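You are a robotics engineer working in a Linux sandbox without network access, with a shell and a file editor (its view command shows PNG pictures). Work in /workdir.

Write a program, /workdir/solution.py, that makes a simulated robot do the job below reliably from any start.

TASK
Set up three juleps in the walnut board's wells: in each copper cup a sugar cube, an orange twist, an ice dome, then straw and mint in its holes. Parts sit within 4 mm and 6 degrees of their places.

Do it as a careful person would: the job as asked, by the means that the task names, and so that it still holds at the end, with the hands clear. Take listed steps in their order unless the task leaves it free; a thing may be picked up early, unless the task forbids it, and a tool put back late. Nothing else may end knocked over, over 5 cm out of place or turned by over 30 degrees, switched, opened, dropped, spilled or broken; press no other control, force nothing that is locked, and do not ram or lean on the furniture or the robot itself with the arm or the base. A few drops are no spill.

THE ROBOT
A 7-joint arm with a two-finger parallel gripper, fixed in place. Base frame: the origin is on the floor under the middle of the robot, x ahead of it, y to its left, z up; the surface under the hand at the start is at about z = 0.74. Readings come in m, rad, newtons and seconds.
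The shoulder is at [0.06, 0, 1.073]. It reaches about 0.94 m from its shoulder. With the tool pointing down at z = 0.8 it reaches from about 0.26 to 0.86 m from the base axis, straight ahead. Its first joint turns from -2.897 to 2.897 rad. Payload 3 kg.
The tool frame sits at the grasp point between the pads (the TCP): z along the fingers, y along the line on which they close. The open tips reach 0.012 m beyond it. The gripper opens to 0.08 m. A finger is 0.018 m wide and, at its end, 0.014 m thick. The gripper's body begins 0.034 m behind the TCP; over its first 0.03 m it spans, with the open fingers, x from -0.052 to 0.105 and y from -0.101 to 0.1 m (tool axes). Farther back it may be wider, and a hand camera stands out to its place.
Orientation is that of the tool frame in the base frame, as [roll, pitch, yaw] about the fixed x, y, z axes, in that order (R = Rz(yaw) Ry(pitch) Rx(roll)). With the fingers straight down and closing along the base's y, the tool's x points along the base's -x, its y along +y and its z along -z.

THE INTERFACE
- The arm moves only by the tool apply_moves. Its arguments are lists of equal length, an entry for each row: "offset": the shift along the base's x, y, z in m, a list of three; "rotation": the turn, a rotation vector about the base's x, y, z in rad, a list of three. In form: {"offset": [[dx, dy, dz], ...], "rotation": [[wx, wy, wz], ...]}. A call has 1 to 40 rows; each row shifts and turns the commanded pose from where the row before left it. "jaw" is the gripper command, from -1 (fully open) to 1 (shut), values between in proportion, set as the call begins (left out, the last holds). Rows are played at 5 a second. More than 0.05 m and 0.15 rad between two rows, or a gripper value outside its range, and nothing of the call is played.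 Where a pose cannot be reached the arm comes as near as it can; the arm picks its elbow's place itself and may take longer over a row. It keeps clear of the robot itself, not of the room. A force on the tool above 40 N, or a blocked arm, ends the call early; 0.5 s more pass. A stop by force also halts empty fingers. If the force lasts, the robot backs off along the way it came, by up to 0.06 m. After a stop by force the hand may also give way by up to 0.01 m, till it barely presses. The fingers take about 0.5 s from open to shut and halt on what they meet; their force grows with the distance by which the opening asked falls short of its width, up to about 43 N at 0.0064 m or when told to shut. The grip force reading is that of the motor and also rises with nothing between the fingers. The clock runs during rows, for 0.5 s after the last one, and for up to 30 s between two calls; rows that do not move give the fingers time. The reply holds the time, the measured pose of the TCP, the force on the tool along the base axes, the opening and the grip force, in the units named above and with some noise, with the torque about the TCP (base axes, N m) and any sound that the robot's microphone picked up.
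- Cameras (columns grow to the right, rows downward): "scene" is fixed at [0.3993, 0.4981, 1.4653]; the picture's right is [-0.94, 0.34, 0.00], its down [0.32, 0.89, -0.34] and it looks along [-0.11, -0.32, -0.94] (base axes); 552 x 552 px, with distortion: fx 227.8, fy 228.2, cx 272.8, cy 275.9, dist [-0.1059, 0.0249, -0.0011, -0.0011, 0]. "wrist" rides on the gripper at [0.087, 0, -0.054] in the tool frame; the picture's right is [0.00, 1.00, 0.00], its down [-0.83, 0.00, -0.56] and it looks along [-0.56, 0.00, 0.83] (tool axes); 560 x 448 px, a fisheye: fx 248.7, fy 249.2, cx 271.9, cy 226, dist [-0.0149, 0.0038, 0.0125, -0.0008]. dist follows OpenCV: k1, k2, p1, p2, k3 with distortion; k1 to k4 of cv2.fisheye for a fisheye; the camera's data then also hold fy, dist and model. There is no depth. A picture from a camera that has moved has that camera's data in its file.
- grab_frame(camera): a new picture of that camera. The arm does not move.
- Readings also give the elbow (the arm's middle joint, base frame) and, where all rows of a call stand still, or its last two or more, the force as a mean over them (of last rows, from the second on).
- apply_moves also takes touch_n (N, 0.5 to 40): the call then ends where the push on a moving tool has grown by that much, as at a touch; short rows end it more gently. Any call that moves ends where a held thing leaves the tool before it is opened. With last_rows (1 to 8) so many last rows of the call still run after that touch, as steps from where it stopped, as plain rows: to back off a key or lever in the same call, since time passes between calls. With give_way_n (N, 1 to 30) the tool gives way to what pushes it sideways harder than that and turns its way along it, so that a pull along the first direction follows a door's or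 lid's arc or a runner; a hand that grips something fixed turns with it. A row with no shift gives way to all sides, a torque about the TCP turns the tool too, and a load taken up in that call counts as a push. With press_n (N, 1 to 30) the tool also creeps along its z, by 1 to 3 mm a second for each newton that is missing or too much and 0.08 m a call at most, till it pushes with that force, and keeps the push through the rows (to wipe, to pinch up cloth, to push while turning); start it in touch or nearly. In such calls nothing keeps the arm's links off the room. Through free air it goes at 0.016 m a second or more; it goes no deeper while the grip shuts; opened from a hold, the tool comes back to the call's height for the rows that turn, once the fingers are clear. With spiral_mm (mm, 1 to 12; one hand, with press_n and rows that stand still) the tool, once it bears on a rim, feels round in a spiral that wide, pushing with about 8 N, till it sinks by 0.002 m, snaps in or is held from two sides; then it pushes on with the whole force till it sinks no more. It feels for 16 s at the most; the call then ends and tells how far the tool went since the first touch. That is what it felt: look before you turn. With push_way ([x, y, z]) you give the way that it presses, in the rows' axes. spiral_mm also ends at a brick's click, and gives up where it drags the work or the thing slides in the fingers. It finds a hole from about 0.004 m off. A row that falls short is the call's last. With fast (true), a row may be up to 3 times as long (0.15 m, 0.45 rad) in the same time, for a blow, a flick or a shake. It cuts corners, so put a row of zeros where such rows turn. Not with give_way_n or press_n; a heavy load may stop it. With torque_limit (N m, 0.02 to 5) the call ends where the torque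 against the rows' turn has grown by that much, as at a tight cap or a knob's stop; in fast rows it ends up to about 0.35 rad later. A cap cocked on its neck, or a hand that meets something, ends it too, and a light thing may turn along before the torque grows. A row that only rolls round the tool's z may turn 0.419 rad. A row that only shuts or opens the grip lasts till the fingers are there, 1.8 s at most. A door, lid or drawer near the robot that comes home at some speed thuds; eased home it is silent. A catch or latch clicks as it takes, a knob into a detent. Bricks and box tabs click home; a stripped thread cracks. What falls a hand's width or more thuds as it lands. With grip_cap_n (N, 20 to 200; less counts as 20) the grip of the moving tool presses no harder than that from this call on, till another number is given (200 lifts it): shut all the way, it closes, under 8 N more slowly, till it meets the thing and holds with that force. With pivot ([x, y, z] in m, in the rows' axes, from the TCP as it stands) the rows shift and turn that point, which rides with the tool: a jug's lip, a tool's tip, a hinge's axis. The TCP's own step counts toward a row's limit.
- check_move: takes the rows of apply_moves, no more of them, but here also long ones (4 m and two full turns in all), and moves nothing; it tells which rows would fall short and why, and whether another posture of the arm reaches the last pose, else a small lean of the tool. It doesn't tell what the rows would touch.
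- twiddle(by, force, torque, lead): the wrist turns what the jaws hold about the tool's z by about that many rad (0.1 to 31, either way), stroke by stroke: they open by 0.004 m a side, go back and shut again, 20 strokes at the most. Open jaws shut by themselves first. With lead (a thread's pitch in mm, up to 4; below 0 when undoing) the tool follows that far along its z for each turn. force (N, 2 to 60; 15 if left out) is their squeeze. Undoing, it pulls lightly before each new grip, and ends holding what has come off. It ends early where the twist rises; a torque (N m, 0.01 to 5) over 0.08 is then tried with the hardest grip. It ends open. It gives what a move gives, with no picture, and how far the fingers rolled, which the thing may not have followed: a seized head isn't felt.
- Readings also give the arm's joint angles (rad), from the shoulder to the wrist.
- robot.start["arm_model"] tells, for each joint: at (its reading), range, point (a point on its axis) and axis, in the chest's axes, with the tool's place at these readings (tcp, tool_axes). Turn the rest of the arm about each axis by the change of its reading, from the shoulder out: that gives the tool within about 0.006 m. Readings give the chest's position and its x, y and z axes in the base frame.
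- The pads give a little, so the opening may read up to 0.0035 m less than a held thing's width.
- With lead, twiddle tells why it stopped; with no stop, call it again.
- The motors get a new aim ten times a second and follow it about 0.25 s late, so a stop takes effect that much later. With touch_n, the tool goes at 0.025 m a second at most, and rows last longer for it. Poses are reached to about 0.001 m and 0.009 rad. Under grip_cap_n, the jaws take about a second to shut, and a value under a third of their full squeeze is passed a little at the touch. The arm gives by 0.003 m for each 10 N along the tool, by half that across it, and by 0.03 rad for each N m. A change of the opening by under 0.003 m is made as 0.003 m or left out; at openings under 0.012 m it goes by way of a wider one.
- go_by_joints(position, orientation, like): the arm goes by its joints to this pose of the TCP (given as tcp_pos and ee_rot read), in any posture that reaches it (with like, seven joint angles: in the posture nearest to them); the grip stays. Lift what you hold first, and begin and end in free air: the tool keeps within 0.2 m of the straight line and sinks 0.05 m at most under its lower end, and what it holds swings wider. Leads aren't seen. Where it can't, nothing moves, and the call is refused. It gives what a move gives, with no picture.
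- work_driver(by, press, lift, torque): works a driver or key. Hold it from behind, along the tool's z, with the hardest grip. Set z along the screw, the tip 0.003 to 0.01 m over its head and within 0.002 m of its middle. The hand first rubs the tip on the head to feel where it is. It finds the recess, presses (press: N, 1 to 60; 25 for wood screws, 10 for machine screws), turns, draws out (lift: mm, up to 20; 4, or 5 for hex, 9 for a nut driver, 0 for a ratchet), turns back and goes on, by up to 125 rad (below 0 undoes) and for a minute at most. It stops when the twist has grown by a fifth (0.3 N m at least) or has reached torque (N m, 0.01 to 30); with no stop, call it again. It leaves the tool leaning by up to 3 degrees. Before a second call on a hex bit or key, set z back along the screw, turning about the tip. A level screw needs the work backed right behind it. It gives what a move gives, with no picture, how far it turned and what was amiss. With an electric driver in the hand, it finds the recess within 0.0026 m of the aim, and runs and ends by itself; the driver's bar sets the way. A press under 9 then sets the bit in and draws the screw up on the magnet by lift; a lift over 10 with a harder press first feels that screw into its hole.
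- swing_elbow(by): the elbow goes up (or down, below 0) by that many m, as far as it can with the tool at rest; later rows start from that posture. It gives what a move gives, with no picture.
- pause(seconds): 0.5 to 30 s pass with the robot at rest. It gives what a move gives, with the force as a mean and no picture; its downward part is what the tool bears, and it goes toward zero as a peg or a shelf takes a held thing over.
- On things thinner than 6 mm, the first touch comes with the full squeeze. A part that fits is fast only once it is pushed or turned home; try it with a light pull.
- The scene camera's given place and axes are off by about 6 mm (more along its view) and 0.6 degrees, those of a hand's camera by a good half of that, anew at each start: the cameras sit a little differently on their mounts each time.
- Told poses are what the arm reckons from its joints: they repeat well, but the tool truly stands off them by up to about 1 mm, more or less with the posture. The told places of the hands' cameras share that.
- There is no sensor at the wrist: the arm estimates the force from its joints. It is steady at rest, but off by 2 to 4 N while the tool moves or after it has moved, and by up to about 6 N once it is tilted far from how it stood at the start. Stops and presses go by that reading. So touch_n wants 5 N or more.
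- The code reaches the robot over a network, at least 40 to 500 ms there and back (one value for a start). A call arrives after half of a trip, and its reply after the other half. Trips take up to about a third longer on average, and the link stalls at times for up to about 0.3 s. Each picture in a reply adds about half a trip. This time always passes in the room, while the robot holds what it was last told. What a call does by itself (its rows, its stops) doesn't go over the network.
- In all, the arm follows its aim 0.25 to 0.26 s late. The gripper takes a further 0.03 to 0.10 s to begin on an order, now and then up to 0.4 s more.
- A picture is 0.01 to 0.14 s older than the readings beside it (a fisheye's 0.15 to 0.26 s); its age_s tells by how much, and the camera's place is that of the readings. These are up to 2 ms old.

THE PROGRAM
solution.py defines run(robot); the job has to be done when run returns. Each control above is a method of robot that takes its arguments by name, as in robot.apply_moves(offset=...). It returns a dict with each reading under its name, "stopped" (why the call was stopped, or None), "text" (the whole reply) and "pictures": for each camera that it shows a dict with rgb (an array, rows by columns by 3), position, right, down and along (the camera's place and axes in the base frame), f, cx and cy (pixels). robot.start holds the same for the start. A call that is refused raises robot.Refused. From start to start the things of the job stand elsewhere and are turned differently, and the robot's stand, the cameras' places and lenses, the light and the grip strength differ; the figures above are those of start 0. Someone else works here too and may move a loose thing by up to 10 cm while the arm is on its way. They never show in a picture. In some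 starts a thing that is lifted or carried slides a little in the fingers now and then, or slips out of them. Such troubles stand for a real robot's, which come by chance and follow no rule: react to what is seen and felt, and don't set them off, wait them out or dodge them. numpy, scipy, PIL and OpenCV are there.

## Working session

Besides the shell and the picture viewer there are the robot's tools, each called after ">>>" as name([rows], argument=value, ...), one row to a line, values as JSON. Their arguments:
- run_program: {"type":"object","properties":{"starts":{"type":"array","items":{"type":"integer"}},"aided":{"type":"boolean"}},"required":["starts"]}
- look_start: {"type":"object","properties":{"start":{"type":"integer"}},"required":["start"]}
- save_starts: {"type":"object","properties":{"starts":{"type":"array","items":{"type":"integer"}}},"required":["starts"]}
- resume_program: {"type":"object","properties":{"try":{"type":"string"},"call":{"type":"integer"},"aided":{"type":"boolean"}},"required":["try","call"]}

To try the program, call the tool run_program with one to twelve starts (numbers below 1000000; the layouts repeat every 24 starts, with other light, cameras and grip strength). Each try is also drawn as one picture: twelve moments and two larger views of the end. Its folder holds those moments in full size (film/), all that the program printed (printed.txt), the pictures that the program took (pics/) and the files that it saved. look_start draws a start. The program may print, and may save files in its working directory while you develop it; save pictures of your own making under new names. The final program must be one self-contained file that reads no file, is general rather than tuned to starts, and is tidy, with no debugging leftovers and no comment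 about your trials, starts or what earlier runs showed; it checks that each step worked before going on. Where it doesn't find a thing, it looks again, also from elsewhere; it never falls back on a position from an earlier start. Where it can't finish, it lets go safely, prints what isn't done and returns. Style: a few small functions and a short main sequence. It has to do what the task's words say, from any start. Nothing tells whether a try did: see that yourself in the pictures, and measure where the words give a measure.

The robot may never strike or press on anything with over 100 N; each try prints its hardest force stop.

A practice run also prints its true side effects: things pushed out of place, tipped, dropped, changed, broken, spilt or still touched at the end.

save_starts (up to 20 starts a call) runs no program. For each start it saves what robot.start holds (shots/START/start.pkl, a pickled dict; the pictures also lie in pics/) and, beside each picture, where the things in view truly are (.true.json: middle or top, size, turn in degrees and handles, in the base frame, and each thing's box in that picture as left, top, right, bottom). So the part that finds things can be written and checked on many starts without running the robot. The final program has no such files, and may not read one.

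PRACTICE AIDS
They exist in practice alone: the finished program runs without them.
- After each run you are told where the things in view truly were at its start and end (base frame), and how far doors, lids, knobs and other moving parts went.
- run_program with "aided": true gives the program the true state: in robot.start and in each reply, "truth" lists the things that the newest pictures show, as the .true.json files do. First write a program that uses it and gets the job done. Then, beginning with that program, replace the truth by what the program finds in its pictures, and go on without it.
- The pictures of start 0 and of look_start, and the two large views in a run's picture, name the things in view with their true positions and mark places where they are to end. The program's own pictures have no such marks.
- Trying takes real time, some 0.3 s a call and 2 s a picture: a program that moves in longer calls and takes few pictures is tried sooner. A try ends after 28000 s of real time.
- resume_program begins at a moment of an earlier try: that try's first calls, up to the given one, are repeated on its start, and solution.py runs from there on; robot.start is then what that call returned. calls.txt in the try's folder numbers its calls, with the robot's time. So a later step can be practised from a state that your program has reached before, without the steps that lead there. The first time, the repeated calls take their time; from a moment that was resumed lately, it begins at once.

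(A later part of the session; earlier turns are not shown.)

```bash
cd /workdir && ls -la . src exp old/src_v1 && wc -l src/*.py && cat mk.sh && cat src/a_geom.py src/b_arm.py
```

```text
.:
total 220
drwxr-xr-x 12 agent agent  4096 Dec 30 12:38 .
drwxr-xr-x 22 root  root   4096 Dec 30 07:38 ..
-rw-r--r--  1 agent agent  1468 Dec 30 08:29 base.py
-rw-r--r--  1 agent agent  1882 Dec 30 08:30 cam.py
drwxr-xr-x  2 agent agent  4096 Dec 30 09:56 data
-rw-r--r--  1 agent agent  1837 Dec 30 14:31 dev.py
drwxr-xr-x  2 agent agent  4096 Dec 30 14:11 exp
-rwxr-xr-x  1 agent agent   100 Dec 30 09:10 mk.sh
drwxr-xr-x  4 agent agent  4096 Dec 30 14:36 old
drwxr-xr-x  2 agent agent  4096 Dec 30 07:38 pics
drwxr-xr-x 79 agent agent  4096 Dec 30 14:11 runs
drwxr-xr-x 26 agent agent  4096 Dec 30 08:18 shots
-rw-r--r--  1 agent agent 72991 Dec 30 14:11 solution.py
drwxr-xr-x  2 agent agent  4096 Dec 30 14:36 src
drwxr-xr-x  3 agent agent  4096 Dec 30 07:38 start0
-rw-r--r--  1 agent agent  7036 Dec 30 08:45 survey_prog.py
-rw-r--r--  1 agent agent   481 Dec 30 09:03 t1.py
-rw-r--r--  1 agent agent   591 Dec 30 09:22 t10.py
-rw-r--r--  1 agent agent   305 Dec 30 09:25 t11.py
-rw-r--r--  1 agent agent   630 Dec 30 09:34 t12.py
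-rw-r--r--  1 agent agent  2777 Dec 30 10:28 t13.py
-rw-r--r--  1 agent agent  1169 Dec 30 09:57 t14.py
-rw-r--r--  1 agent agent  1191 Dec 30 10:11 t15.py
-rw-r--r--  1 agent agent   977 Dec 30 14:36 t16.py
-rw-r--r--  1 agent agent   521 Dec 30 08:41 t2.py
-rw-r--r--  1 agent agent   555 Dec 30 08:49 t3.py
-rw-r--r--  1 agent agent   670 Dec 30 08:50 t4.py
-rw-r--r--  1 agent agent  1809 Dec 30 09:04 t5.py
-rw-r--r--  1 agent agent   720 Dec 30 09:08 t6.py
-rw-r--r--  1 agent agent   677 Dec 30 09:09 t7.py
-rw-r--r--  1 agent agent   752 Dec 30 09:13 t8.py
-rw-r--r--  1 agent agent   506 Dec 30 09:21 t9.py
-rw-r--r--  1 agent agent   830 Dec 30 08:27 tools_show.py
drwxr-xr-x  2 agent agent  4096 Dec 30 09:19 toy
drwxr-xr-x  2 agent agent  4096 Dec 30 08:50 v
-rw-r--r--  1 agent agent   680 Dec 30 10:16 vv.py
-rw-r--r--  1 agent agent   936 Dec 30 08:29 vw.py

exp:
total 104
drwxr-xr-x  2 agent agent 4096 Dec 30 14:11 .
drwxr-xr-x 12 agent agent 4096 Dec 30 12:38 ..
-rw-r--r--  1 agent agent 1531 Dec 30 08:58 common.py
-rw-r--r--  1 agent agent 3471 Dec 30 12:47 d1.py
-rw-r--r--  1 agent agent 3072 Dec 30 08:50 e1.py
-rw-r--r--  1 agent agent  561 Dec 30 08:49 e2.py
-rw-r--r--  1 agent agent 1804 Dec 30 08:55 e3.py
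-rw-r--r--  1 agent agent 1252 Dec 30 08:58 e4.py
-rw-r--r--  1 agent agent 1006 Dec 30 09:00 e5.py
-rw-r--r--  1 agent agent 2281 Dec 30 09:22 e6.py
-rw-r--r--  1 agent agent  783 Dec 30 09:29 e7.py
-rw-r--r--  1 agent agent 1250 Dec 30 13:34 h.py
-rw-r--r--  1 agent agent 1245 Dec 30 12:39 l1.py
-rw-r--r--  1 agent agent 1024 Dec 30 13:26 l2.py
-rw-r--r--  1 agent agent 2418 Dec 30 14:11 l3.py
-rw-r--r--  1 agent agent 5024 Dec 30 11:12 log.py
-rw-r--r--  1 agent agent  924 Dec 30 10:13 m1.py
-rw-r--r--  1 agent agent 2048 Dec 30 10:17 m2.py
-rw-r--r--  1 agent agent 1720 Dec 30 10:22 m3.py
-rw-r--r--  1 agent agent 1847 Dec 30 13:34 m4.py
-rw-r--r--  1 agent agent 1542 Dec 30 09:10 s1.py
-rw-r--r--  1 agent agent 1214 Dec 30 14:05 s2.py
-rw-r--r--  1 agent agent 1139 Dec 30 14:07 s3.py
-rw-r--r--  1 agent agent 4623 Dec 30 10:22 x.py

old/src_v1:
total 100
drwxr-xr-x 2 agent agent  4096 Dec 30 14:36 .
drwxr-xr-x 4 agent agent  4096 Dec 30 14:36 ..
-rw-r--r-- 1 agent agent  6972 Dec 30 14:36 a_geom.py
-rw-r--r-- 1 agent agent  4629 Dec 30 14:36 b_arm.py
-rw-r--r-- 1 agent agent  6817 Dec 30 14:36 c_pic.py
-rw-r--r-- 1 agent agent  4447 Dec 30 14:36 d_cal.py
-rw-r--r-- 1 agent agent  9637 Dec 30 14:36 e_find.py
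-rw-r--r-- 1 agent agent 10235 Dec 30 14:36 f_stick.py
-rw-r--r-- 1 agent agent  7157 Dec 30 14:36 g_room.py
-rw-r--r-- 1 agent agent  4669 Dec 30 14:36 h_plan.py
-rw-r--r-- 1 agent agent  4755 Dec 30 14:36 i_hand.py
-rw-r--r-- 1 agent agent 11255 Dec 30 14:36 j_job.py

src:
total 96
drwxr-xr-x  2 agent agent  4096 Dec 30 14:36 .
drwxr-xr-x 12 agent agent  4096 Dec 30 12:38 ..
-rw-r--r--  1 agent agent  7077 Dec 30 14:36 a_geom.py
-rw-r--r--  1 agent agent  4629 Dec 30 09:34 b_arm.py
-rw-r--r--  1 agent agent  6912 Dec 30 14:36 c_pic.py
-rw-r--r--  1 agent agent  4938 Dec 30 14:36 d_cal.py
-rw-r--r--  1 agent agent 10119 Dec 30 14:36 e_find.py
-rw-r--r--  1 agent agent 10358 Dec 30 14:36 f_stick.py
-rw-r--r--  1 agent agent  7157 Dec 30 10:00 g_room.py
-rw-r--r--  1 agent agent  4616 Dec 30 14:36 h_plan.py
-rw-r--r--  1 agent agent  6521 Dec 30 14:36 i_hand.py
-rw-r--r--  1 agent agent  4347 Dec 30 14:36 j_count.py
  171 src/a_geom.py
  103 src/b_arm.py
  142 src/c_pic.py
   97 src/d_cal.py
  198 src/e_find.py
  190 src/f_stick.py
  125 src/g_room.py
   99 src/h_plan.py
  137 src/i_hand.py
   86 src/j_count.py
 1348 total
#!/bin/bash
# usage: mk.sh extra.py  -> solution.py = src/* + extra
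cat src/*.py "$@" > solution.py
"""Sets up three juleps in the walnut board's wells, as the recipe card shows them.

The hand camera surveys the counter and finds the parts. Each part is then looked at closely, gripped in
a way that keeps the hand clear at both ends, put in its place and checked there.
"""
from collections import namedtuple
from itertools import product

import cv2
import numpy as np
from scipy import ndimage
from scipy.optimize import least_squares
from scipy.spatial.transform import Rotation

UP = np.array([0.0, 0.0, 1.0])
TOOL_DOWN = np.diag([-1.0, 1.0, -1.0])
LENS = np.array([0.087, 0.0, -0.054])      # the hand camera's nominal place in the tool frame
PAD = (0.009, 0.0092, 0.0094)              # a finger pad's half width, thickness and reach beyond the TCP
FINGERTIP = 0.012

COUNTER = 0.74
FLOOR = 0.004                              # the thickness of a cup's floor, of the dish and of the ice pan
BOARD_SIZE = (0.135, 0.0475, 0.022)        # half length, half width, height
WELL_PITCH, WELL_RADIUS, WELL_DEPTH = 0.088, 0.0264, 0.010
CUP_HEIGHT, CUP_MOUTH = 0.095, 0.0282
HOLE_HEIGHT, HOLE_DEPTH, HOLE_OFFSET, HOLE_RADIUS = 0.078, 0.056, 0.0125, 0.0041
CUBE_SIDE, TWIST_TOP = 0.015, 0.0115
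STICK, CROWN = 0.1245, 0.110               # the length of a straw or stalk; where a stalk's leaves sit
STRAW_RADIUS, STEM_RADIUS = 0.0035, 0.0022

# outline: (height, radius) pairs. seat: where its foot belongs, in the frame of what carries it.
# grip: the height at which it is held. tilts: of the tool against its axis, the best first.
# sides: the yaws at which it can be gripped. turns: in how many positions round its axis it looks the same.
# width: between the pads. pinch: the opening asked to hold it. opening: to reach round it.
Kind = namedtuple("Kind", "name outline seat grip tilts sides turns width pinch opening")
ROUND = 24
ALL_ROUND = tuple(np.arange(ROUND) * 2 * np.pi / ROUND)
BOARD = Kind("walnut board", None, None, None, None, None, 2, None, None, None)
CUP = Kind("copper cup", ((0, 0.026), (CUP_HEIGHT, 0.030)), (0, 0, BOARD_SIZE[2] - WELL_DEPTH),
           0.082, (0, 0.2, -0.2, 0.4, -0.4, 0.6), ALL_ROUND, ROUND, 0.059, 0.054, 0.072)
CUBE = Kind("sugar cube", ((0, 0.0105), (CUBE_SIDE, 0.0105)), (0, -0.009, FLOOR),
            0.017, (0,), ALL_ROUND[::6], 4, 0.0144, 0.011, 0.024)
TWIST = Kind("orange twist", ((0, 0.012), (0.014, 0.012)), (0, 0.0095, FLOOR),
             0.0145, (0,), ALL_ROUND[::12], 1, 0.0144, 0.011, 0.023)
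DOME = Kind("ice dome", ((0, 0.023), (0.05, 0.026), (0.052, 0.029), (0.066, 0.026), (0.076, 0.016), (0.08, 0.003)),
            (0, 0, 0.045), 0.056, (0, 0.15, -0.15, 0.3, -0.3), ALL_ROUND[1::2], 2, 0.056, 0.051, 0.068)
STRAW = Kind("straw", ((0, STRAW_RADIUS), (STICK, STRAW_RADIUS)), (HOLE_OFFSET, 0, HOLE_HEIGHT - HOLE_DEPTH),
             0.113, (0, 0.2, -0.15, 0.4, 0.6), ALL_ROUND, ROUND, 0.007, 0.0069, 0.018)
MINT = Kind("mint stalk", ((0, STEM_RADIUS), (0.098, STEM_RADIUS), (0.104, 0.013), (CROWN, 0.0165), (0.118, 0.013),
                           (STICK, 0.003)), (-HOLE_OFFSET, 0, HOLE_HEIGHT - HOLE_DEPTH),
            CROWN, (0, 0.3, 0.75, 0.9, 0.62, 1.1, 1.3, 1.45), ALL_ROUND, ROUND, 0.030, 0.026, 0.042)
KINDS = (BOARD, CUP, CUBE, TWIST, DOME, STRAW, MINT)


# ------------------------------------------------------------------ geometry

def unit(v):
    v = np.asarray(v, float)
    return v / (np.linalg.norm(v, axis=-1, keepdims=True) + 1e-12)


def turn(vector):
    return cv2.Rodrigues(np.asarray(vector, float))[0]


def turn_vector(matrix):
    return Rotation.from_matrix(matrix).as_rotvec()


def wrap(angle, period=2 * np.pi):
    return (angle + period / 2) % period - period / 2


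def heading(angle):
    return np.array([np.cos(angle), np.sin(angle), 0.0])


def bearing(v):
    return np.arctan2(v[1], v[0])


def at_height(p, z):
    return np.array([p[0], p[1], z])


def apart(a, b):
    """Distance between two places, seen from above."""
    return np.hypot(a[0] - b[0], a[1] - b[1])


def facing(yaw, tilt=0.0):
    """Tool axes with the fingers down, the camera looking along yaw, and the fingers tilted that way."""
    return turn(yaw * UP) @ turn([0.0, -tilt, 0.0]) @ TOOL_DOWN


def swing(a, b):
    """The shortest rotation vector that turns direction a into direction b."""
    axis = np.cross(a, b)
    return unit(axis) * np.arctan2(np.linalg.norm(axis), np.dot(a, b))


def ramp(x, low, high):
    """Goes from 0 at low to 1 at high."""
    return np.clip((x - low) / (high - low), 0.0, 1.0)


def circle(count):
    """Level directions all round."""
    angles = np.arange(count) * 2 * np.pi / count
    return np.c_[np.cos(angles), np.sin(angles), np.zeros(count)]


def ring_round(way, radius):
    """Eight offsets round a direction."""
    return radius * circle(8) @ turn(swing(UP, way)).T


def box_skin(low, high, step):
    """Points on the faces of a box."""
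    axes = [np.linspace(a, b, int(abs(b - a) / step) + 2) for a, b in zip(low, high)]
    points = np.stack(np.meshgrid(*axes), -1).reshape(-1, 3)
    return points[((points == low) | (points == high)).any(1)]


class Pose(namedtuple("Pose", "p R")):
    """A place and three axes. pose @ other chains poses, pose(points) carries points out of its frame."""

    def __matmul__(self, other):
        return Pose(self.p + self.R @ other.p, self.R @ other.R)

    def __call__(self, points):
        return self.p + np.asarray(points) @ self.R.T

    def inverse(self):
        return Pose(-self.p @ self.R, self.R.T)

    def shifted(self, by):
        return Pose(self.p + by, self.R)

    def backed(self, by):
        return self.shifted(-by * self.R[:, 2])

    def spun(self, angle):
        return Pose(self.p, self.R @ turn(angle * UP))


class Part:
    """A thing of the job. Its frame sits under its middle, z along its axis, x to the right once it is in place."""

    def __init__(self, kind, foot, yaw=0.0, way=UP, quality=1.0):
        self.kind, self.quality = kind, quality
        self.pose = Pose(np.array(foot, float), turn(swing(UP, way)) @ turn(yaw * UP))

    foot = property(lambda self: self.pose.p)
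    way = property(lambda self: self.pose.R[:, 2])
    yaw = property(lambda self: bearing(self.pose.R[:, 0]))
    middle = property(lambda self: self.pose(UP * (self.kind.outline[-1][0] / 2 if self.kind.outline else 0.0)))

    def face(self, yaw):
        """Of the positions in which it looks the same, takes the one nearest to yaw."""
        self.pose = self.pose.spun(yaw + wrap(self.yaw - yaw, 2 * np.pi / self.kind.turns) - self.yaw)
        return self


def skin(kind, step=0.0015):
    """Points on the surface of a thing, in its own frame."""
    if kind is BOARD:
        return box_skin([-BOARD_SIZE[0], -BOARD_SIZE[1], BOARD_SIZE[2]], BOARD_SIZE, step)
    corners = np.array([(0.0, 0.0), *kind.outline, (kind.outline[-1][0], 0.0)])
    rings = np.vstack([np.linspace(a, b, int(np.linalg.norm(b - a) / step) + 2) for a, b in zip(corners, corners[1:])])
    return np.vstack([height * UP + radius * circle(int(2 * np.pi * radius / step) + 3) for height, radius in rings])


# ------------------------------------------------------------------ the arm

class Kinematics:
    """The arm's joints, to tell beforehand which poses it can reach."""

    def __init__(self, start):
        model = start["arm_model"]
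        chest = np.array(start["chest position"])
        self.zero = np.array(model["at"])
        self.limits = np.array(model["range"])
        self.points = np.array(model["point"]) + chest
        self.axes = unit(model["axis"])
        self.tcp = np.array(model["tcp"]) + chest
        self.tool = Rotation.from_euler("xyz", start["ee_rot"]).as_matrix()
        self.shoulder = self.points[0]

    def forward(self, q):
        R, t, points, axes = np.eye(3), np.zeros(3), [], []
        for point, axis, angle in zip(self.points, self.axes, q - self.zero):
            points.append(R @ point + t)
            axes.append(R @ axis)
            R = R @ turn(axis * angle)
            t = points[-1] - R @ point
        return R @ self.tcp + t, R @ self.tool, np.array(points), np.array(axes)

    def azimuth(self, p):
        return bearing(p - self.shoulder)

    def split(self, pose):
        """A tool orientation as its lean from straight down and a yaw within the last joint's range."""
        lean = swing(-UP, pose.R[:, 2])
        yaw = bearing(-(turn(-lean) @ pose.R)[:, 0])
        middle = self.azimuth(pose.p) - self.limits[6].mean()
        return lean, middle + wrap(yaw - middle)

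    def solve(self, pose, margin=0.1):
        """Elbow-up joint angles for a pose, or None where it lies out of easy reach."""
        low, high = self.limits[:, 0] + margin, self.limits[:, 1] - margin
        low[3] = 0.62
        low[2], high[2] = -0.8, 0.8
        azimuth = self.azimuth(pose.p)
        q = np.array([azimuth, 0.4, 0.0, 1.9, 0.0, 0.8, azimuth - self.split(pose)[1]])
        for _ in range(60):
            q = np.clip(q, low, high)
            here, axes_now, points, axes = self.forward(q)
            error = np.r_[pose.p - here, 0.3 * turn_vector(pose.R @ axes_now.T)]
            if np.linalg.norm(error) < 5e-4:
                return q
            J = np.vstack([np.cross(axes, here - points).T, 0.3 * axes.T])
            step = J.T @ np.linalg.solve(J @ J.T + 2e-4 * np.eye(6), error)
            J[:, ((q <= low) & (step < 0)) | ((q >= high) & (step > 0))] = 0.0
            step = J.T @ np.linalg.solve(J @ J.T + 2e-4 * np.eye(6), error)
            q = q + step * min(1.0, 0.4 / (np.abs(step).max() + 1e-9))
        return None


class Arm:
    """Moves the tool to absolute poses and keeps the newest readings."""

    def __init__(self, robot):
        self.robot = robot
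        self.joints = Kinematics(robot.start)
        self.read(robot.start)
        self.aim = self.pose

    def read(self, reply):
        self.pose = Pose(np.array(reply["tcp_pos"]), Rotation.from_euler("xyz", reply["ee_rot"]).as_matrix())
        self.width, self.squeeze = reply["grip_width"], reply["finger_force"]

    def steps(self, start, end, stride):
        """Poses from start to end, near enough to each other to be rows."""
        (lean0, yaw0), (lean1, yaw1) = self.joints.split(start), self.joints.split(end)
        angle = np.linalg.norm(lean1 - lean0) + abs(yaw1 - yaw0)
        count = int(np.ceil(max(np.linalg.norm(end.p - start.p) / stride, angle / 0.14, 1)))
        return [Pose(start.p + (end.p - start.p) * s,
                     turn(lean0 + (lean1 - lean0) * s) @ facing(yaw0 + (yaw1 - yaw0) * s))
                for s in np.arange(1, count + 1) / count]

    def move(self, *poses, stride=0.04, **options):
        """Goes through the poses; tells whether the last one was reached."""
        path = [self.aim]
        for pose in poses:
            path += self.steps(path[-1], pose, stride)
        for first in range(0, len(path) - 1, 40):
            part = path[first:first + 41]
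            reply = self.robot.apply_moves(
                offset=[(b.p - a.p).tolist() for a, b in zip(part, part[1:])],
                rotation=[turn_vector(b.R @ a.R.T).tolist() for a, b in zip(part, part[1:])], **options)
            self.read(reply)
            self.aim = part[-1]
            if reply["stopped"] or np.linalg.norm(self.pose.p - self.aim.p) > 0.008:
                self.aim = self.pose
                return False
        return True

    def feel(self, *poses):
        """Goes slowly through the poses; tells whether it got there without touching anything."""
        return self.move(*poses, touch_n=6)

    def open(self, width):
        self.move(self.aim, self.aim, jaw=float(np.clip(1 - width / 0.04, -1, 1)), grip_cap_n=20)
```

```bash
cd /workdir && cat src/c_pic.py src/d_cal.py
```

```text
# ------------------------------------------------------------------ pictures

def told_axes(data):
    """A camera's right, down and along, as rows."""
    return Rotation.from_matrix([data["right"], data["down"], data["along"]]).as_matrix()


class Picture:
    """A picture of the hand camera, with the mapping between its pixels and the room."""

    def __init__(self, data, tool, width, mount, white):
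        self.rgb = np.asarray(data["rgb"], np.float32)
        self.gray = (self.rgb / white).mean(2).astype(np.float32)
        tones = np.log(cv2.GaussianBlur(self.rgb, (0, 0), 0.6) / white + 0.04).astype(np.float32)
        self.light, self.red, self.blue = tones.mean(2), tones[..., 0] - tones[..., 1], tones[..., 2] - tones[..., 1]
        self.tool, self.width = tool, width
        self.told_place, self.told_axes = np.array(data["position"], float), told_axes(data)
        self.K = np.array([[data["f"], 0, data["cx"]], [0, data["fy"], data["cy"]], [0, 0, 1.0]])
        self.dist = np.array(data["dist"], float)
        self.remount(mount)
        self.free = self.free_pixels()

    def remount(self, mount):
        """Applies the camera's measured offset from its told place: a turn and a shift in its own axes."""
        self.axes = turn(mount[:3]) @ self.told_axes
        self.place = self.told_place + mount[3:] @ self.told_axes

    def pixels(self, points):
        v = (points - self.place) @ self.axes.T
        r = np.hypot(v[..., 0], v[..., 1]) + 1e-9
        a = np.arctan2(r, v[..., 2])
        a2, k = a * a, self.dist
        scale = a * (1 + a2 * (k[0] + a2 * (k[1] + a2 * (k[2] + a2 * k[3])))) / r
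        scale = np.where(a < 1.4, scale, 10 / r)
        return v[..., :2] * scale[..., None] * self.K.diagonal()[:2] + self.K[:2, 2]

    def own_rays(self, pixels):
        flat = cv2.fisheye.undistortPoints(np.array(pixels, float).reshape(-1, 1, 2), self.K, self.dist)
        return unit(np.c_[flat.reshape(-1, 2), np.ones(len(flat))]).reshape(np.shape(pixels)[:-1] + (3,))

    def rays(self, pixels):
        return self.own_rays(pixels) @ self.axes

    def on_level(self, pixels, z):
        rays = self.rays(pixels)
        return self.place + rays * (z - self.place[2]) / np.minimum(rays[..., 2:], -1e-3)

    def cover(self, mask, points):
        """Clears the pixels behind a convex body."""
        outline = cv2.convexHull(np.round(self.pixels(np.asarray(points))).astype(np.int32))
        cv2.fillConvexPoly(mask, outline, 0)

    def free_pixels(self):
        """The pixels that show the room: inside the lens circle and not hidden by the hand."""
        rows, columns = np.indices(self.rgb.shape[:2])
        radius = np.hypot(columns - self.K[0, 2], rows - self.K[1, 2])
        mask = (radius < 1.08 * self.K[0, 0]).astype(np.uint8)
        edge = self.pixels(self.tool([[0.021, y, -0.030] for y in np.linspace(-0.14, 0.14, 29)]))
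        mask[rows > np.interp(columns, edge[:, 0], edge[:, 1])] = 0
        for side in (-1, 1):
            for part in ([(0.014, -0.002, 0.016), (-0.012, -0.002, 0.018)],
                         [(-0.004, -0.002, 0.016), (-0.024, 0.002, 0.028), (-0.036, 0.002, 0.028)]):
                self.cover(mask, self.tool([[x, side * (self.width / 2 + y), z] for z, *ys in part
                                                 for y in ys for x in (-0.012, 0.012)]))
        mask[[0, -1]] = mask[:, [0, -1]] = 0
        return mask

    def sample(self, image, points):
        """The values of one of this picture's layers where the points show."""
        return self.at(image, self.pixels(points))

    def view_of(self, points):
        """Where the points show, and how much this picture counts there."""
        pixels, offset = self.pixels(points), self.place - points
        square = (offset ** 2).sum(-1)
        return pixels, self.at(self.free, pixels) * np.maximum(offset[..., 2], 0.0) ** 2 / square ** 2

    @staticmethod
    def at(image, pixels):
        flat = pixels.reshape(-1, 2).astype(np.float32)
        padded = np.resize(flat, (-(-len(flat) // 256), 256, 2))
        values = cv2.remap(image, padded, None, cv2.INTER_LINEAR)
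        return values.reshape((-1,) + image.shape[2:])[:len(flat)].reshape(pixels.shape[:-1] + image.shape[2:])


class Grid:
    """Square cells over a patch of the counter."""

    def __init__(self, middle, reach, cell):
        self.cell = cell
        self.size = 2 * int(round(reach / cell)) + 1
        self.corner = np.array(middle[:2]) - cell * (self.size // 2)

    def points(self, z):
        rows, columns = np.indices((self.size, self.size))
        return self.place(np.stack([columns, rows], -1), z)

    def place(self, cells, z):
        flat = self.corner + np.asarray(cells) * self.cell
        return np.concatenate([flat, np.broadcast_to(z, flat.shape[:-1])[..., None]], -1)

    def cells(self, points):
        return (np.asarray(points)[..., :2] - self.corner) / self.cell

    def mean(self, image, inside, reach, yaw=0.0):
        """The mean of an image round each cell, over the offsets x, y (turned by yaw) where inside(x, y) holds."""
        count = int(reach / self.cell) + 1
        y, x = np.mgrid[-count:count + 1, -count:count + 1] * self.cell
        mask = inside(np.cos(yaw) * x + np.sin(yaw) * y, np.cos(yaw) * y - np.sin(yaw) * x).astype(np.float32)
        return cv2.filter2D(image, -1, mask / mask.sum())

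    def ring(self, image, inner, outer):
        return self.mean(image, lambda x, y: (np.hypot(x, y) >= inner) & (np.hypot(x, y) <= outer), outer)

    def box(self, image, yaw, length, width):
        return self.mean(image, lambda x, y: (abs(x) <= length) & (abs(y) <= width), np.hypot(length, width), yaw)

    def best(self, score, yaws, z):
        """The top value, place and yaw of a score that depends on a yaw."""
        scores = np.array([score(yaw) for yaw in yaws])
        k, row, column = np.unravel_index(scores.argmax(), scores.shape)
        return scores.max(), self.place([column, row], z), yaws[k]

    def peaks(self, score, least, spacing, z, most=12):
        """The places of a score's local maxima, the highest first."""
        top = ndimage.maximum_filter(score, int(2 * spacing / self.cell) + 1)
        cells = np.argwhere((score >= top) & (score > least))
        cells = cells[np.argsort(-score[tuple(cells.T)])]
        return [self.place(cell[::-1], z) for cell in cells[:most]]


def blend(pictures, layers, points):
    """The mean over the pictures of what their layers show at the points."""
    total = weights = 0.0
    for picture, layer in zip(pictures, layers):
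        pixels, weight = picture.view_of(points)
        values = picture.at(layer, pixels)
        total = total + values * (weight[..., None] if layer.ndim == 3 else weight)
        weights = weights + weight
    return (total / ((weights[..., None] if layers[0].ndim == 3 else weights) + 1e-3)).astype(np.float32)


# ------------------------------------------------------------------ the camera's mount

def matched_pixels(pictures):
    """Pixel pairs that show the same spot in two pictures, as (first, second, pixels, pixels)."""
    sift, features, pairs = cv2.SIFT_create(1500, contrastThreshold=0.015), [], []
    for picture in pictures:
        grid = Grid(picture.on_level(picture.K[:2, 2], COUNTER), 0.42, 0.0012)
        pixels = picture.pixels(grid.points(COUNTER))
        gray = np.uint8(picture.at(picture.rgb.mean(2), pixels))
        mask = cv2.erode(picture.at(picture.free, pixels), np.ones((11, 11)))
        keys, codes = sift.detectAndCompute(gray, mask)
        spots = grid.place(np.reshape([key.pt for key in keys], (-1, 2)) - 0.25, COUNTER)
        features.append((picture.pixels(spots), codes))
    for i, j in zip(*np.triu_indices(len(pictures), 1)):
        if min(len(features[i][0]), len(features[j][0])) > 10:
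            matches = cv2.BFMatcher().knnMatch(features[i][1], features[j][1], 2)
            good = np.array([(a.queryIdx, a.trainIdx) for a, b in matches if a.distance < 0.7 * b.distance])
            if len(good) > 10 and np.linalg.norm(pictures[i].place - pictures[j].place) > 0.05:
                pairs.append((pictures[i], pictures[j], features[i][0][good[:, 0]], features[j][0][good[:, 1]]))
    return pairs


def crossing(place_a, rays_a, place_b, rays_b):
    """Where pairs of rays pass each other, and how far apart, as an angle."""
    normal = np.cross(rays_a, rays_b)
    square = (normal ** 2).sum(-1) + 1e-9
    along_a = (np.cross(place_b - place_a, rays_b) * normal).sum(-1) / square
    along_b = (np.cross(place_b - place_a, rays_a) * normal).sum(-1) / square
    points = (place_a + along_a[..., None] * rays_a + place_b + along_b[..., None] * rays_b) / 2
    return points, ((place_b - place_a) * normal).sum(-1) / np.sqrt(square) / np.hypot(along_a, along_b)


def step_edge(profile):
    """Where a profile rises most steeply, in samples."""
    slope = ndimage.gaussian_filter1d(profile, 3.0, order=1)
    return float(np.argmax(slope))


def pad_marks(pictures):
    """Pixels on the outer edge and on the tip of each finger's dark pad."""
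    picture = pictures[0]
    image = np.percentile([p.rgb.mean(2) for p in pictures], 70, axis=0).astype(np.float32)
    span, marks = np.arange(-0.007, 0.007, 0.0001), []
    for side in (-1, 1):
        y, z = np.meshgrid(picture.width / 2 + PAD[1] + span, PAD[2] + span)
        spots = picture.pixels(picture.tool(np.stack([0 * y + PAD[0], side * y, z], -1)))
        patch = picture.at(image, spots)
        outer = step_edge(patch[10:45].mean(0))
        inside = max(int(outer) - 35, 15)
        tip = step_edge(patch[:, inside - 15:inside + 15].mean(1))
        marks.append((side, spots[30, int(outer)], spots[int(tip), inside]))
    return marks


def calibrate(pictures):
    """The camera's offset on its mount, from spots seen in several pictures and from the finger pads."""
    pairs = [(a, a.own_rays(u), b, b.own_rays(v)) for a, b, u, v in matched_pixels(pictures)]
    first, marks = pictures[0], pad_marks(pictures)

    def meetings(mount):
        for picture in pictures:
            picture.remount(mount)
        found = [crossing(a.place, u @ a.axes, b.place, v @ b.axes) for a, u, b, v in pairs]
        return np.vstack([f[0] for f in found]), np.concatenate([f[1] for f in found])

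    def on_pad(pixel):
        lens, ray = first.tool.inverse()(first.place), first.rays(pixel) @ first.tool.R
        return lens + ray * (PAD[0] - lens[0]) / ray[0]

    def misfit(mount):
        gaps = meetings(mount)[1][likely]
        pads = [(side * on_pad(outer)[1] - first.width / 2 - PAD[1], on_pad(tip)[2] - PAD[2])
                for side, outer, tip in marks]
        return np.r_[250 * gaps, np.repeat(1000 * np.ravel(pads), 10), mount / 0.02]

    points, gaps = meetings(np.zeros(6))
    likely = (np.abs(gaps) < 0.04) & (np.abs(points[:, 2] - COUNTER - 0.12) < 0.16)
    mount = least_squares(misfit, np.zeros(6), loss="cauchy", f_scale=0.4, x_scale=0.001).x
    meetings(mount)
    return mount


def tool_from_camera(sights):
    """From pairs of the tool's coarse and the camera's fine axes: the turn between them, and the former's bias."""
    mean = Rotation.from_matrix([camera @ tool for tool, camera in sights]).mean().as_matrix()
    gaps = np.ravel([turn_vector(tool @ mean.T @ camera) for tool, camera in sights])
    shares = np.linalg.lstsq(np.vstack([np.c_[tool, np.eye(3)] for tool, _ in sights]), gaps, rcond=0.01)[0]
    return mean @ turn(shares[:3]), turn(shares[3:])


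def white_of(frames):
    """The colour of the counter's marble in this light."""
    colours = np.vstack([np.reshape(frame["rgb"], (-1, 3))[::17] for frame in frames]).astype(float)
    level = colours.mean(1)
    return np.median(colours[(level > np.percentile(level, 55)) & (level < np.percentile(level, 90))], axis=0)
```

```bash
cd /workdir && cat src/e_find.py
```

```text
# ------------------------------------------------------------------ finding things by their edges

def steepest(profiles, span):
    """Where each profile rises most steeply, and by how much per metre."""
    slope = ndimage.gaussian_filter1d(profiles, 1.5, order=1, mode="nearest") / (span[1] - span[0])
    rows, best = np.arange(len(slope)), np.clip(slope.argmax(1), 1, len(span) - 2)
    before, top, after = slope[rows, best - 1], slope[rows, best], slope[rows, best + 1]
    shift = np.clip(0.5 * (before - after) / np.minimum(before - 2 * top + after, -1e-9), -1, 1)
    return span[best] + shift * (span[1] - span[0]), top


def fit_outline(pictures, outline, guess, slack, reaches=(0.005, 0.0025), shows=None, shade=lambda p: p.gray):
    """Fits an outline's figures to dark-to-bright edges; tells the share of the outline that was met.

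    outline(figures) gives level edges as points, each with the direction to its brighter side.
    """
    figures = guess = np.array(guess, float)
    slack = np.array(slack)
    for reach in reaches:
        points, normals = outline(figures)
        span, marks = np.linspace(-reach, reach, 21), []
        for picture in pictures:
            pixels, weight = picture.view_of(points[:, None] + span[:, None] * normals[:, None])
            offset, rise = steepest(picture.at(shade(picture), pixels), span)
            weight = weight.min(1) * (shows(picture, points, normals) if shows else 1.0)
            marks += [np.c_[np.arange(len(points)), np.tile(picture.place, (len(points), 1)),
                            points + offset[:, None] * normals, weight, rise][weight > 0]]
        marks = np.vstack(marks)
        if len(marks) < 12:
            return guess, 0.0
        index, lens, spot, clear = marks[:, 0].astype(int), marks[:, 1:4], marks[:, 4:7], ramp(marks[:, 8], 4, 20)
        weight = marks[:, 7] / marks[:, 7].max()

        def gaps(figures):
            points, normals = (part[index] for part in outline(figures))
            met = lens + (spot - lens) * ((points[:, 2] - lens[:, 2]) / (spot[:, 2] - lens[:, 2]))[:, None]
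            return ((met - points) * normals).sum(1) / 0.0005

        def misfit(figures):
            gap = gaps(figures)
            return np.r_[np.sqrt(weight * clear) * gap / (1 + gap ** 2) ** 0.35, (figures - guess) / slack]

        figures = least_squares(misfit, figures, x_scale=slack, max_nfev=30).x
    return figures, np.average(clear * (np.abs(gaps(figures)) < 2), weights=weight)


def rectangle(half_length, half_width, step):
    """Points round a rectangle, short of its corners, with their outward directions."""
    points, normals = [], []
    for side in (-1, 1):
        for t in np.linspace(-0.75, 0.75, max(int(1.5 * half_length / step), 5)):
            points.append([t * half_length, side * half_width, 0.0])
            normals.append([0.0, side, 0.0])
        for t in np.linspace(-0.75, 0.75, max(int(1.5 * half_width / step), 5)):
            points.append([side * half_length, t * half_width, 0.0])
            normals.append([side, 0.0, 0.0])
    return np.array(points), np.array(normals)


def far_side(picture, points, normals):
    """Tells which edges of a top face stand free against what lies behind them."""
    return ((points - picture.place) * normals).sum(1) > 0.0


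def fit_board(pictures, middle, yaw):
    points, normals = rectangle(*BOARD_SIZE[:2], 0.004)
    sides, ways = len(points), circle(36)
    points = np.vstack([points] + [ways * WELL_RADIUS + [k * WELL_PITCH, 0, 0] for k in (-1, 0, 1)])
    normals = np.vstack([normals, ways, ways, ways])
    well = np.arange(len(points)) >= sides

    def outline(f):
        grown = points + normals * np.where(well, f[4], f[3])[:, None]
        return grown @ turn(f[2] * UP).T + [f[0], f[1], COUNTER + BOARD_SIZE[2]], normals @ turn(f[2] * UP).T

    f, share = fit_outline(pictures, outline, [*middle[:2], yaw, 0, 0], [0.01, 0.01, 0.1, 1e-4, 1e-4],
                           (0.008, 0.004, 0.0025), lambda *edge: far_side(*edge) | well)
    return Part(BOARD, at_height(f, COUNTER), f[2], quality=share)


def find_boards(pictures, middle, reach):
    grid, (length, width, height) = Grid(middle, reach + BOARD_SIZE[0], 0.003), BOARD_SIZE
    walnut = blend(pictures, [ramp(p.red, 0.07, 0.15) * ramp(p.light, -0.15, -0.35) * ramp(p.blue, -0.42, -0.28)
                              for p in pictures], grid.points(COUNTER + height))
    score, middle, yaw = grid.best(
        lambda yaw: 3 * grid.box(walnut, yaw, length, width) - 2 * grid.box(walnut, yaw, length + 0.01, width + 0.01),
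        np.radians(np.arange(0, 180, 2)), COUNTER)
    return sure([fit_board(pictures, middle, yaw)] if score > 0.6 else [], 0.35)


def sure(parts, least):
    """The parts that were seen well enough, the best first, each once."""
    kept = []
    for part in sorted(parts, key=lambda part: -part.quality):
        if part.quality >= least and all(np.linalg.norm(part.middle - other.middle) > 0.008 for other in kept):
            kept.append(part)
    return kept


def fit_cup(pictures, rim):
    ways = circle(48)
    f, share = fit_outline(pictures, lambda f: (f[:3] + ways * f[3], ways), [*rim, CUP_MOUTH],
                           [0.01, 0.01, 0.002, 0.0003])
    return Part(CUP, f[:3] - CUP_HEIGHT * UP, quality=share)


def find_cups(pictures, middle, reach, floor=COUNTER):
    grid = Grid(middle, reach + 0.035, 0.002)
    inside = blend(pictures, [ramp(p.light, -0.7, -1.4) * ramp(p.red - p.blue, 0.0, 0.2) for p in pictures],
                   grid.points(floor + CUP_HEIGHT))
    score = grid.ring(inside, 0.019, 0.026) - grid.ring(inside, 0.030, 0.035)
    return sure([fit_cup(pictures, rim) for rim in grid.peaks(score, 0.3, 0.03, floor + CUP_HEIGHT)], 0.5)


def fit_dome(pictures, middle, yaw):
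    ways, side = np.tile(circle(20), (2, 1)), np.repeat([-1.0, 1.0], 20)
    slope = np.outer(0.45 * side * ways[:, 0], UP)

    def outline(f):
        points = np.outer(side * HOLE_OFFSET, [1, 0, 0]) + (ways - slope) * f[4]
        return points @ turn(f[3] * UP).T + f[:3], ways @ turn(f[3] * UP).T

    f, share = fit_outline(pictures, outline, [*middle, yaw, HOLE_RADIUS], [0.005, 0.005, 0.002, 0.3, 0.0003],
                           (0.003, 0.002))
    return Part(DOME, f[:3] - HOLE_HEIGHT * UP, f[3], quality=share)


def find_domes(pictures, middle, reach, floor=COUNTER + FLOOR):
    grid, z = Grid(middle, reach + 0.022, 0.0012), floor + HOLE_HEIGHT
    gray, cool = cv2.split(blend(pictures, [np.dstack([p.gray, p.blue - p.red]) for p in pictures], grid.points(z)))
    around = grid.ring(gray, 0.006, 0.009)
    score = (1 - grid.ring(gray, 0.0, 0.0035) / (around + 0.05)) * ramp(around, 0.35, 0.6)
    holes = grid.peaks(score * ramp(grid.ring(cool, 0.006, 0.009), 0.02, 0.1), 0.15, 0.006, z)
    return sure([fit_dome(pictures, (a + b) / 2, bearing(b - a)) for i, a in enumerate(holes) for b in holes[:i]
                 if abs(apart(a, b) - 2 * HOLE_OFFSET) < 0.004], 0.7)


def fit_cube(pictures, top, shade=lambda p: p.gray):
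    grid, half = Grid(top, 0.02, 0.0005), CUBE_SIDE / 2
    gray = blend(pictures, [shade(p) for p in pictures], grid.points(top[2]))
    _, top, yaw = grid.best(lambda yaw: grid.box(gray, yaw, half, half) - grid.box(gray, yaw, 0.01, 0.01),
                            np.radians(np.arange(0, 90, 5)), top[2])
    points, normals = rectangle(half, half, 0.001)

    def outline(f):
        return (points + normals * f[4]) @ turn(f[3] * UP).T + f[:3], -normals @ turn(f[3] * UP).T

    f, share = fit_outline(pictures, outline, [*top, yaw, 0.0], [0.003, 0.003, 0.0005, 0.2, 0.0003], (0.002, 0.0015),
                           lambda picture, points, normals: np.where(far_side(picture, points, -normals), 1.0, 0.3),
                           shade)
    return Part(CUBE, f[:3] - CUBE_SIDE * UP, f[3], quality=share)


def find_cubes(pictures, middle, reach, floor=COUNTER + FLOOR):
    grid = Grid(middle, reach + 0.017, 0.0012)
    white = blend(pictures, [np.minimum(p.gray, 1.1) * ramp(p.red - p.blue, 0.3, 0.15) for p in pictures],
                  grid.points(floor + CUBE_SIDE))
    score = grid.ring(white, 0.0, 0.006) - grid.ring(white, 0.012, 0.017)
    return sure([fit_cube(pictures, top) for top in grid.peaks(score, 0.25, 0.008, floor + CUBE_SIDE)], 0.72)


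def peel(picture):
    return ramp(picture.red, 0.15, 0.4) * ramp(picture.blue, -0.15, -0.5)


def fit_twist(pictures, top, shade=lambda p: peel(p) * np.minimum(p.gray / 0.5, 1.2)):
    grid = Grid(top, 0.022, 0.0005)
    orange = blend(pictures, [shade(p) for p in pictures], grid.points(top[2]))

    def bands(x, y):
        return (abs(y) < 0.0075) & (abs(abs(x + 0.21 * y) - 0.005) < 0.0042)

    def beside(x, y):
        return (abs(y) < 0.011) & (abs(x + 0.21 * y) < 0.013) & ~bands(x, y)

    score, top, yaw = grid.best(
        lambda yaw: grid.mean(orange, bands, 0.015, yaw) - grid.mean(orange, beside, 0.019, yaw),
        np.radians(np.arange(0, 180, 3)), top[2])
    tails = [top + side * turn(yaw * UP) @ [0.011, 0.003, 0.0] - 0.008 * UP for side in (1, -1)]
    pale = blend(pictures, [p.gray * ramp(p.blue, 0.0, -0.15) * (1 - peel(p)) for p in pictures], np.array(tails))
    yaw += np.pi * (pale[1] > pale[0])
    return Part(TWIST, top + 0.0012 * heading(yaw) - TWIST_TOP * UP, yaw, quality=score)


def find_twists(pictures, middle, reach, floor=COUNTER + FLOOR):
    grid = Grid(middle, reach + 0.018, 0.0012)
    orange = blend(pictures, [peel(p) for p in pictures], grid.points(floor + TWIST_TOP))
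    score = grid.ring(orange, 0.0, 0.007) - 1.5 * grid.ring(orange, 0.014, 0.018)
    return sure([fit_twist(pictures, top) for top in grid.peaks(score, 0.5, 0.008, floor + TWIST_TOP)], 0.45)


def fit_in_cup(kind, pictures, seat):
    """The cube or twist that lies near its seat on a cup's floor, where shade and copper dull its colours."""
    if kind is CUBE:
        return fit_cube(pictures, seat(CUBE_SIDE * UP), lambda p: 0.5 * ramp(p.red, 0.4, 0.0))
    return fit_twist(pictures, seat(TWIST_TOP * UP), lambda p: ramp(-p.blue - 0.5 * p.red, 0.1, 0.28))
```

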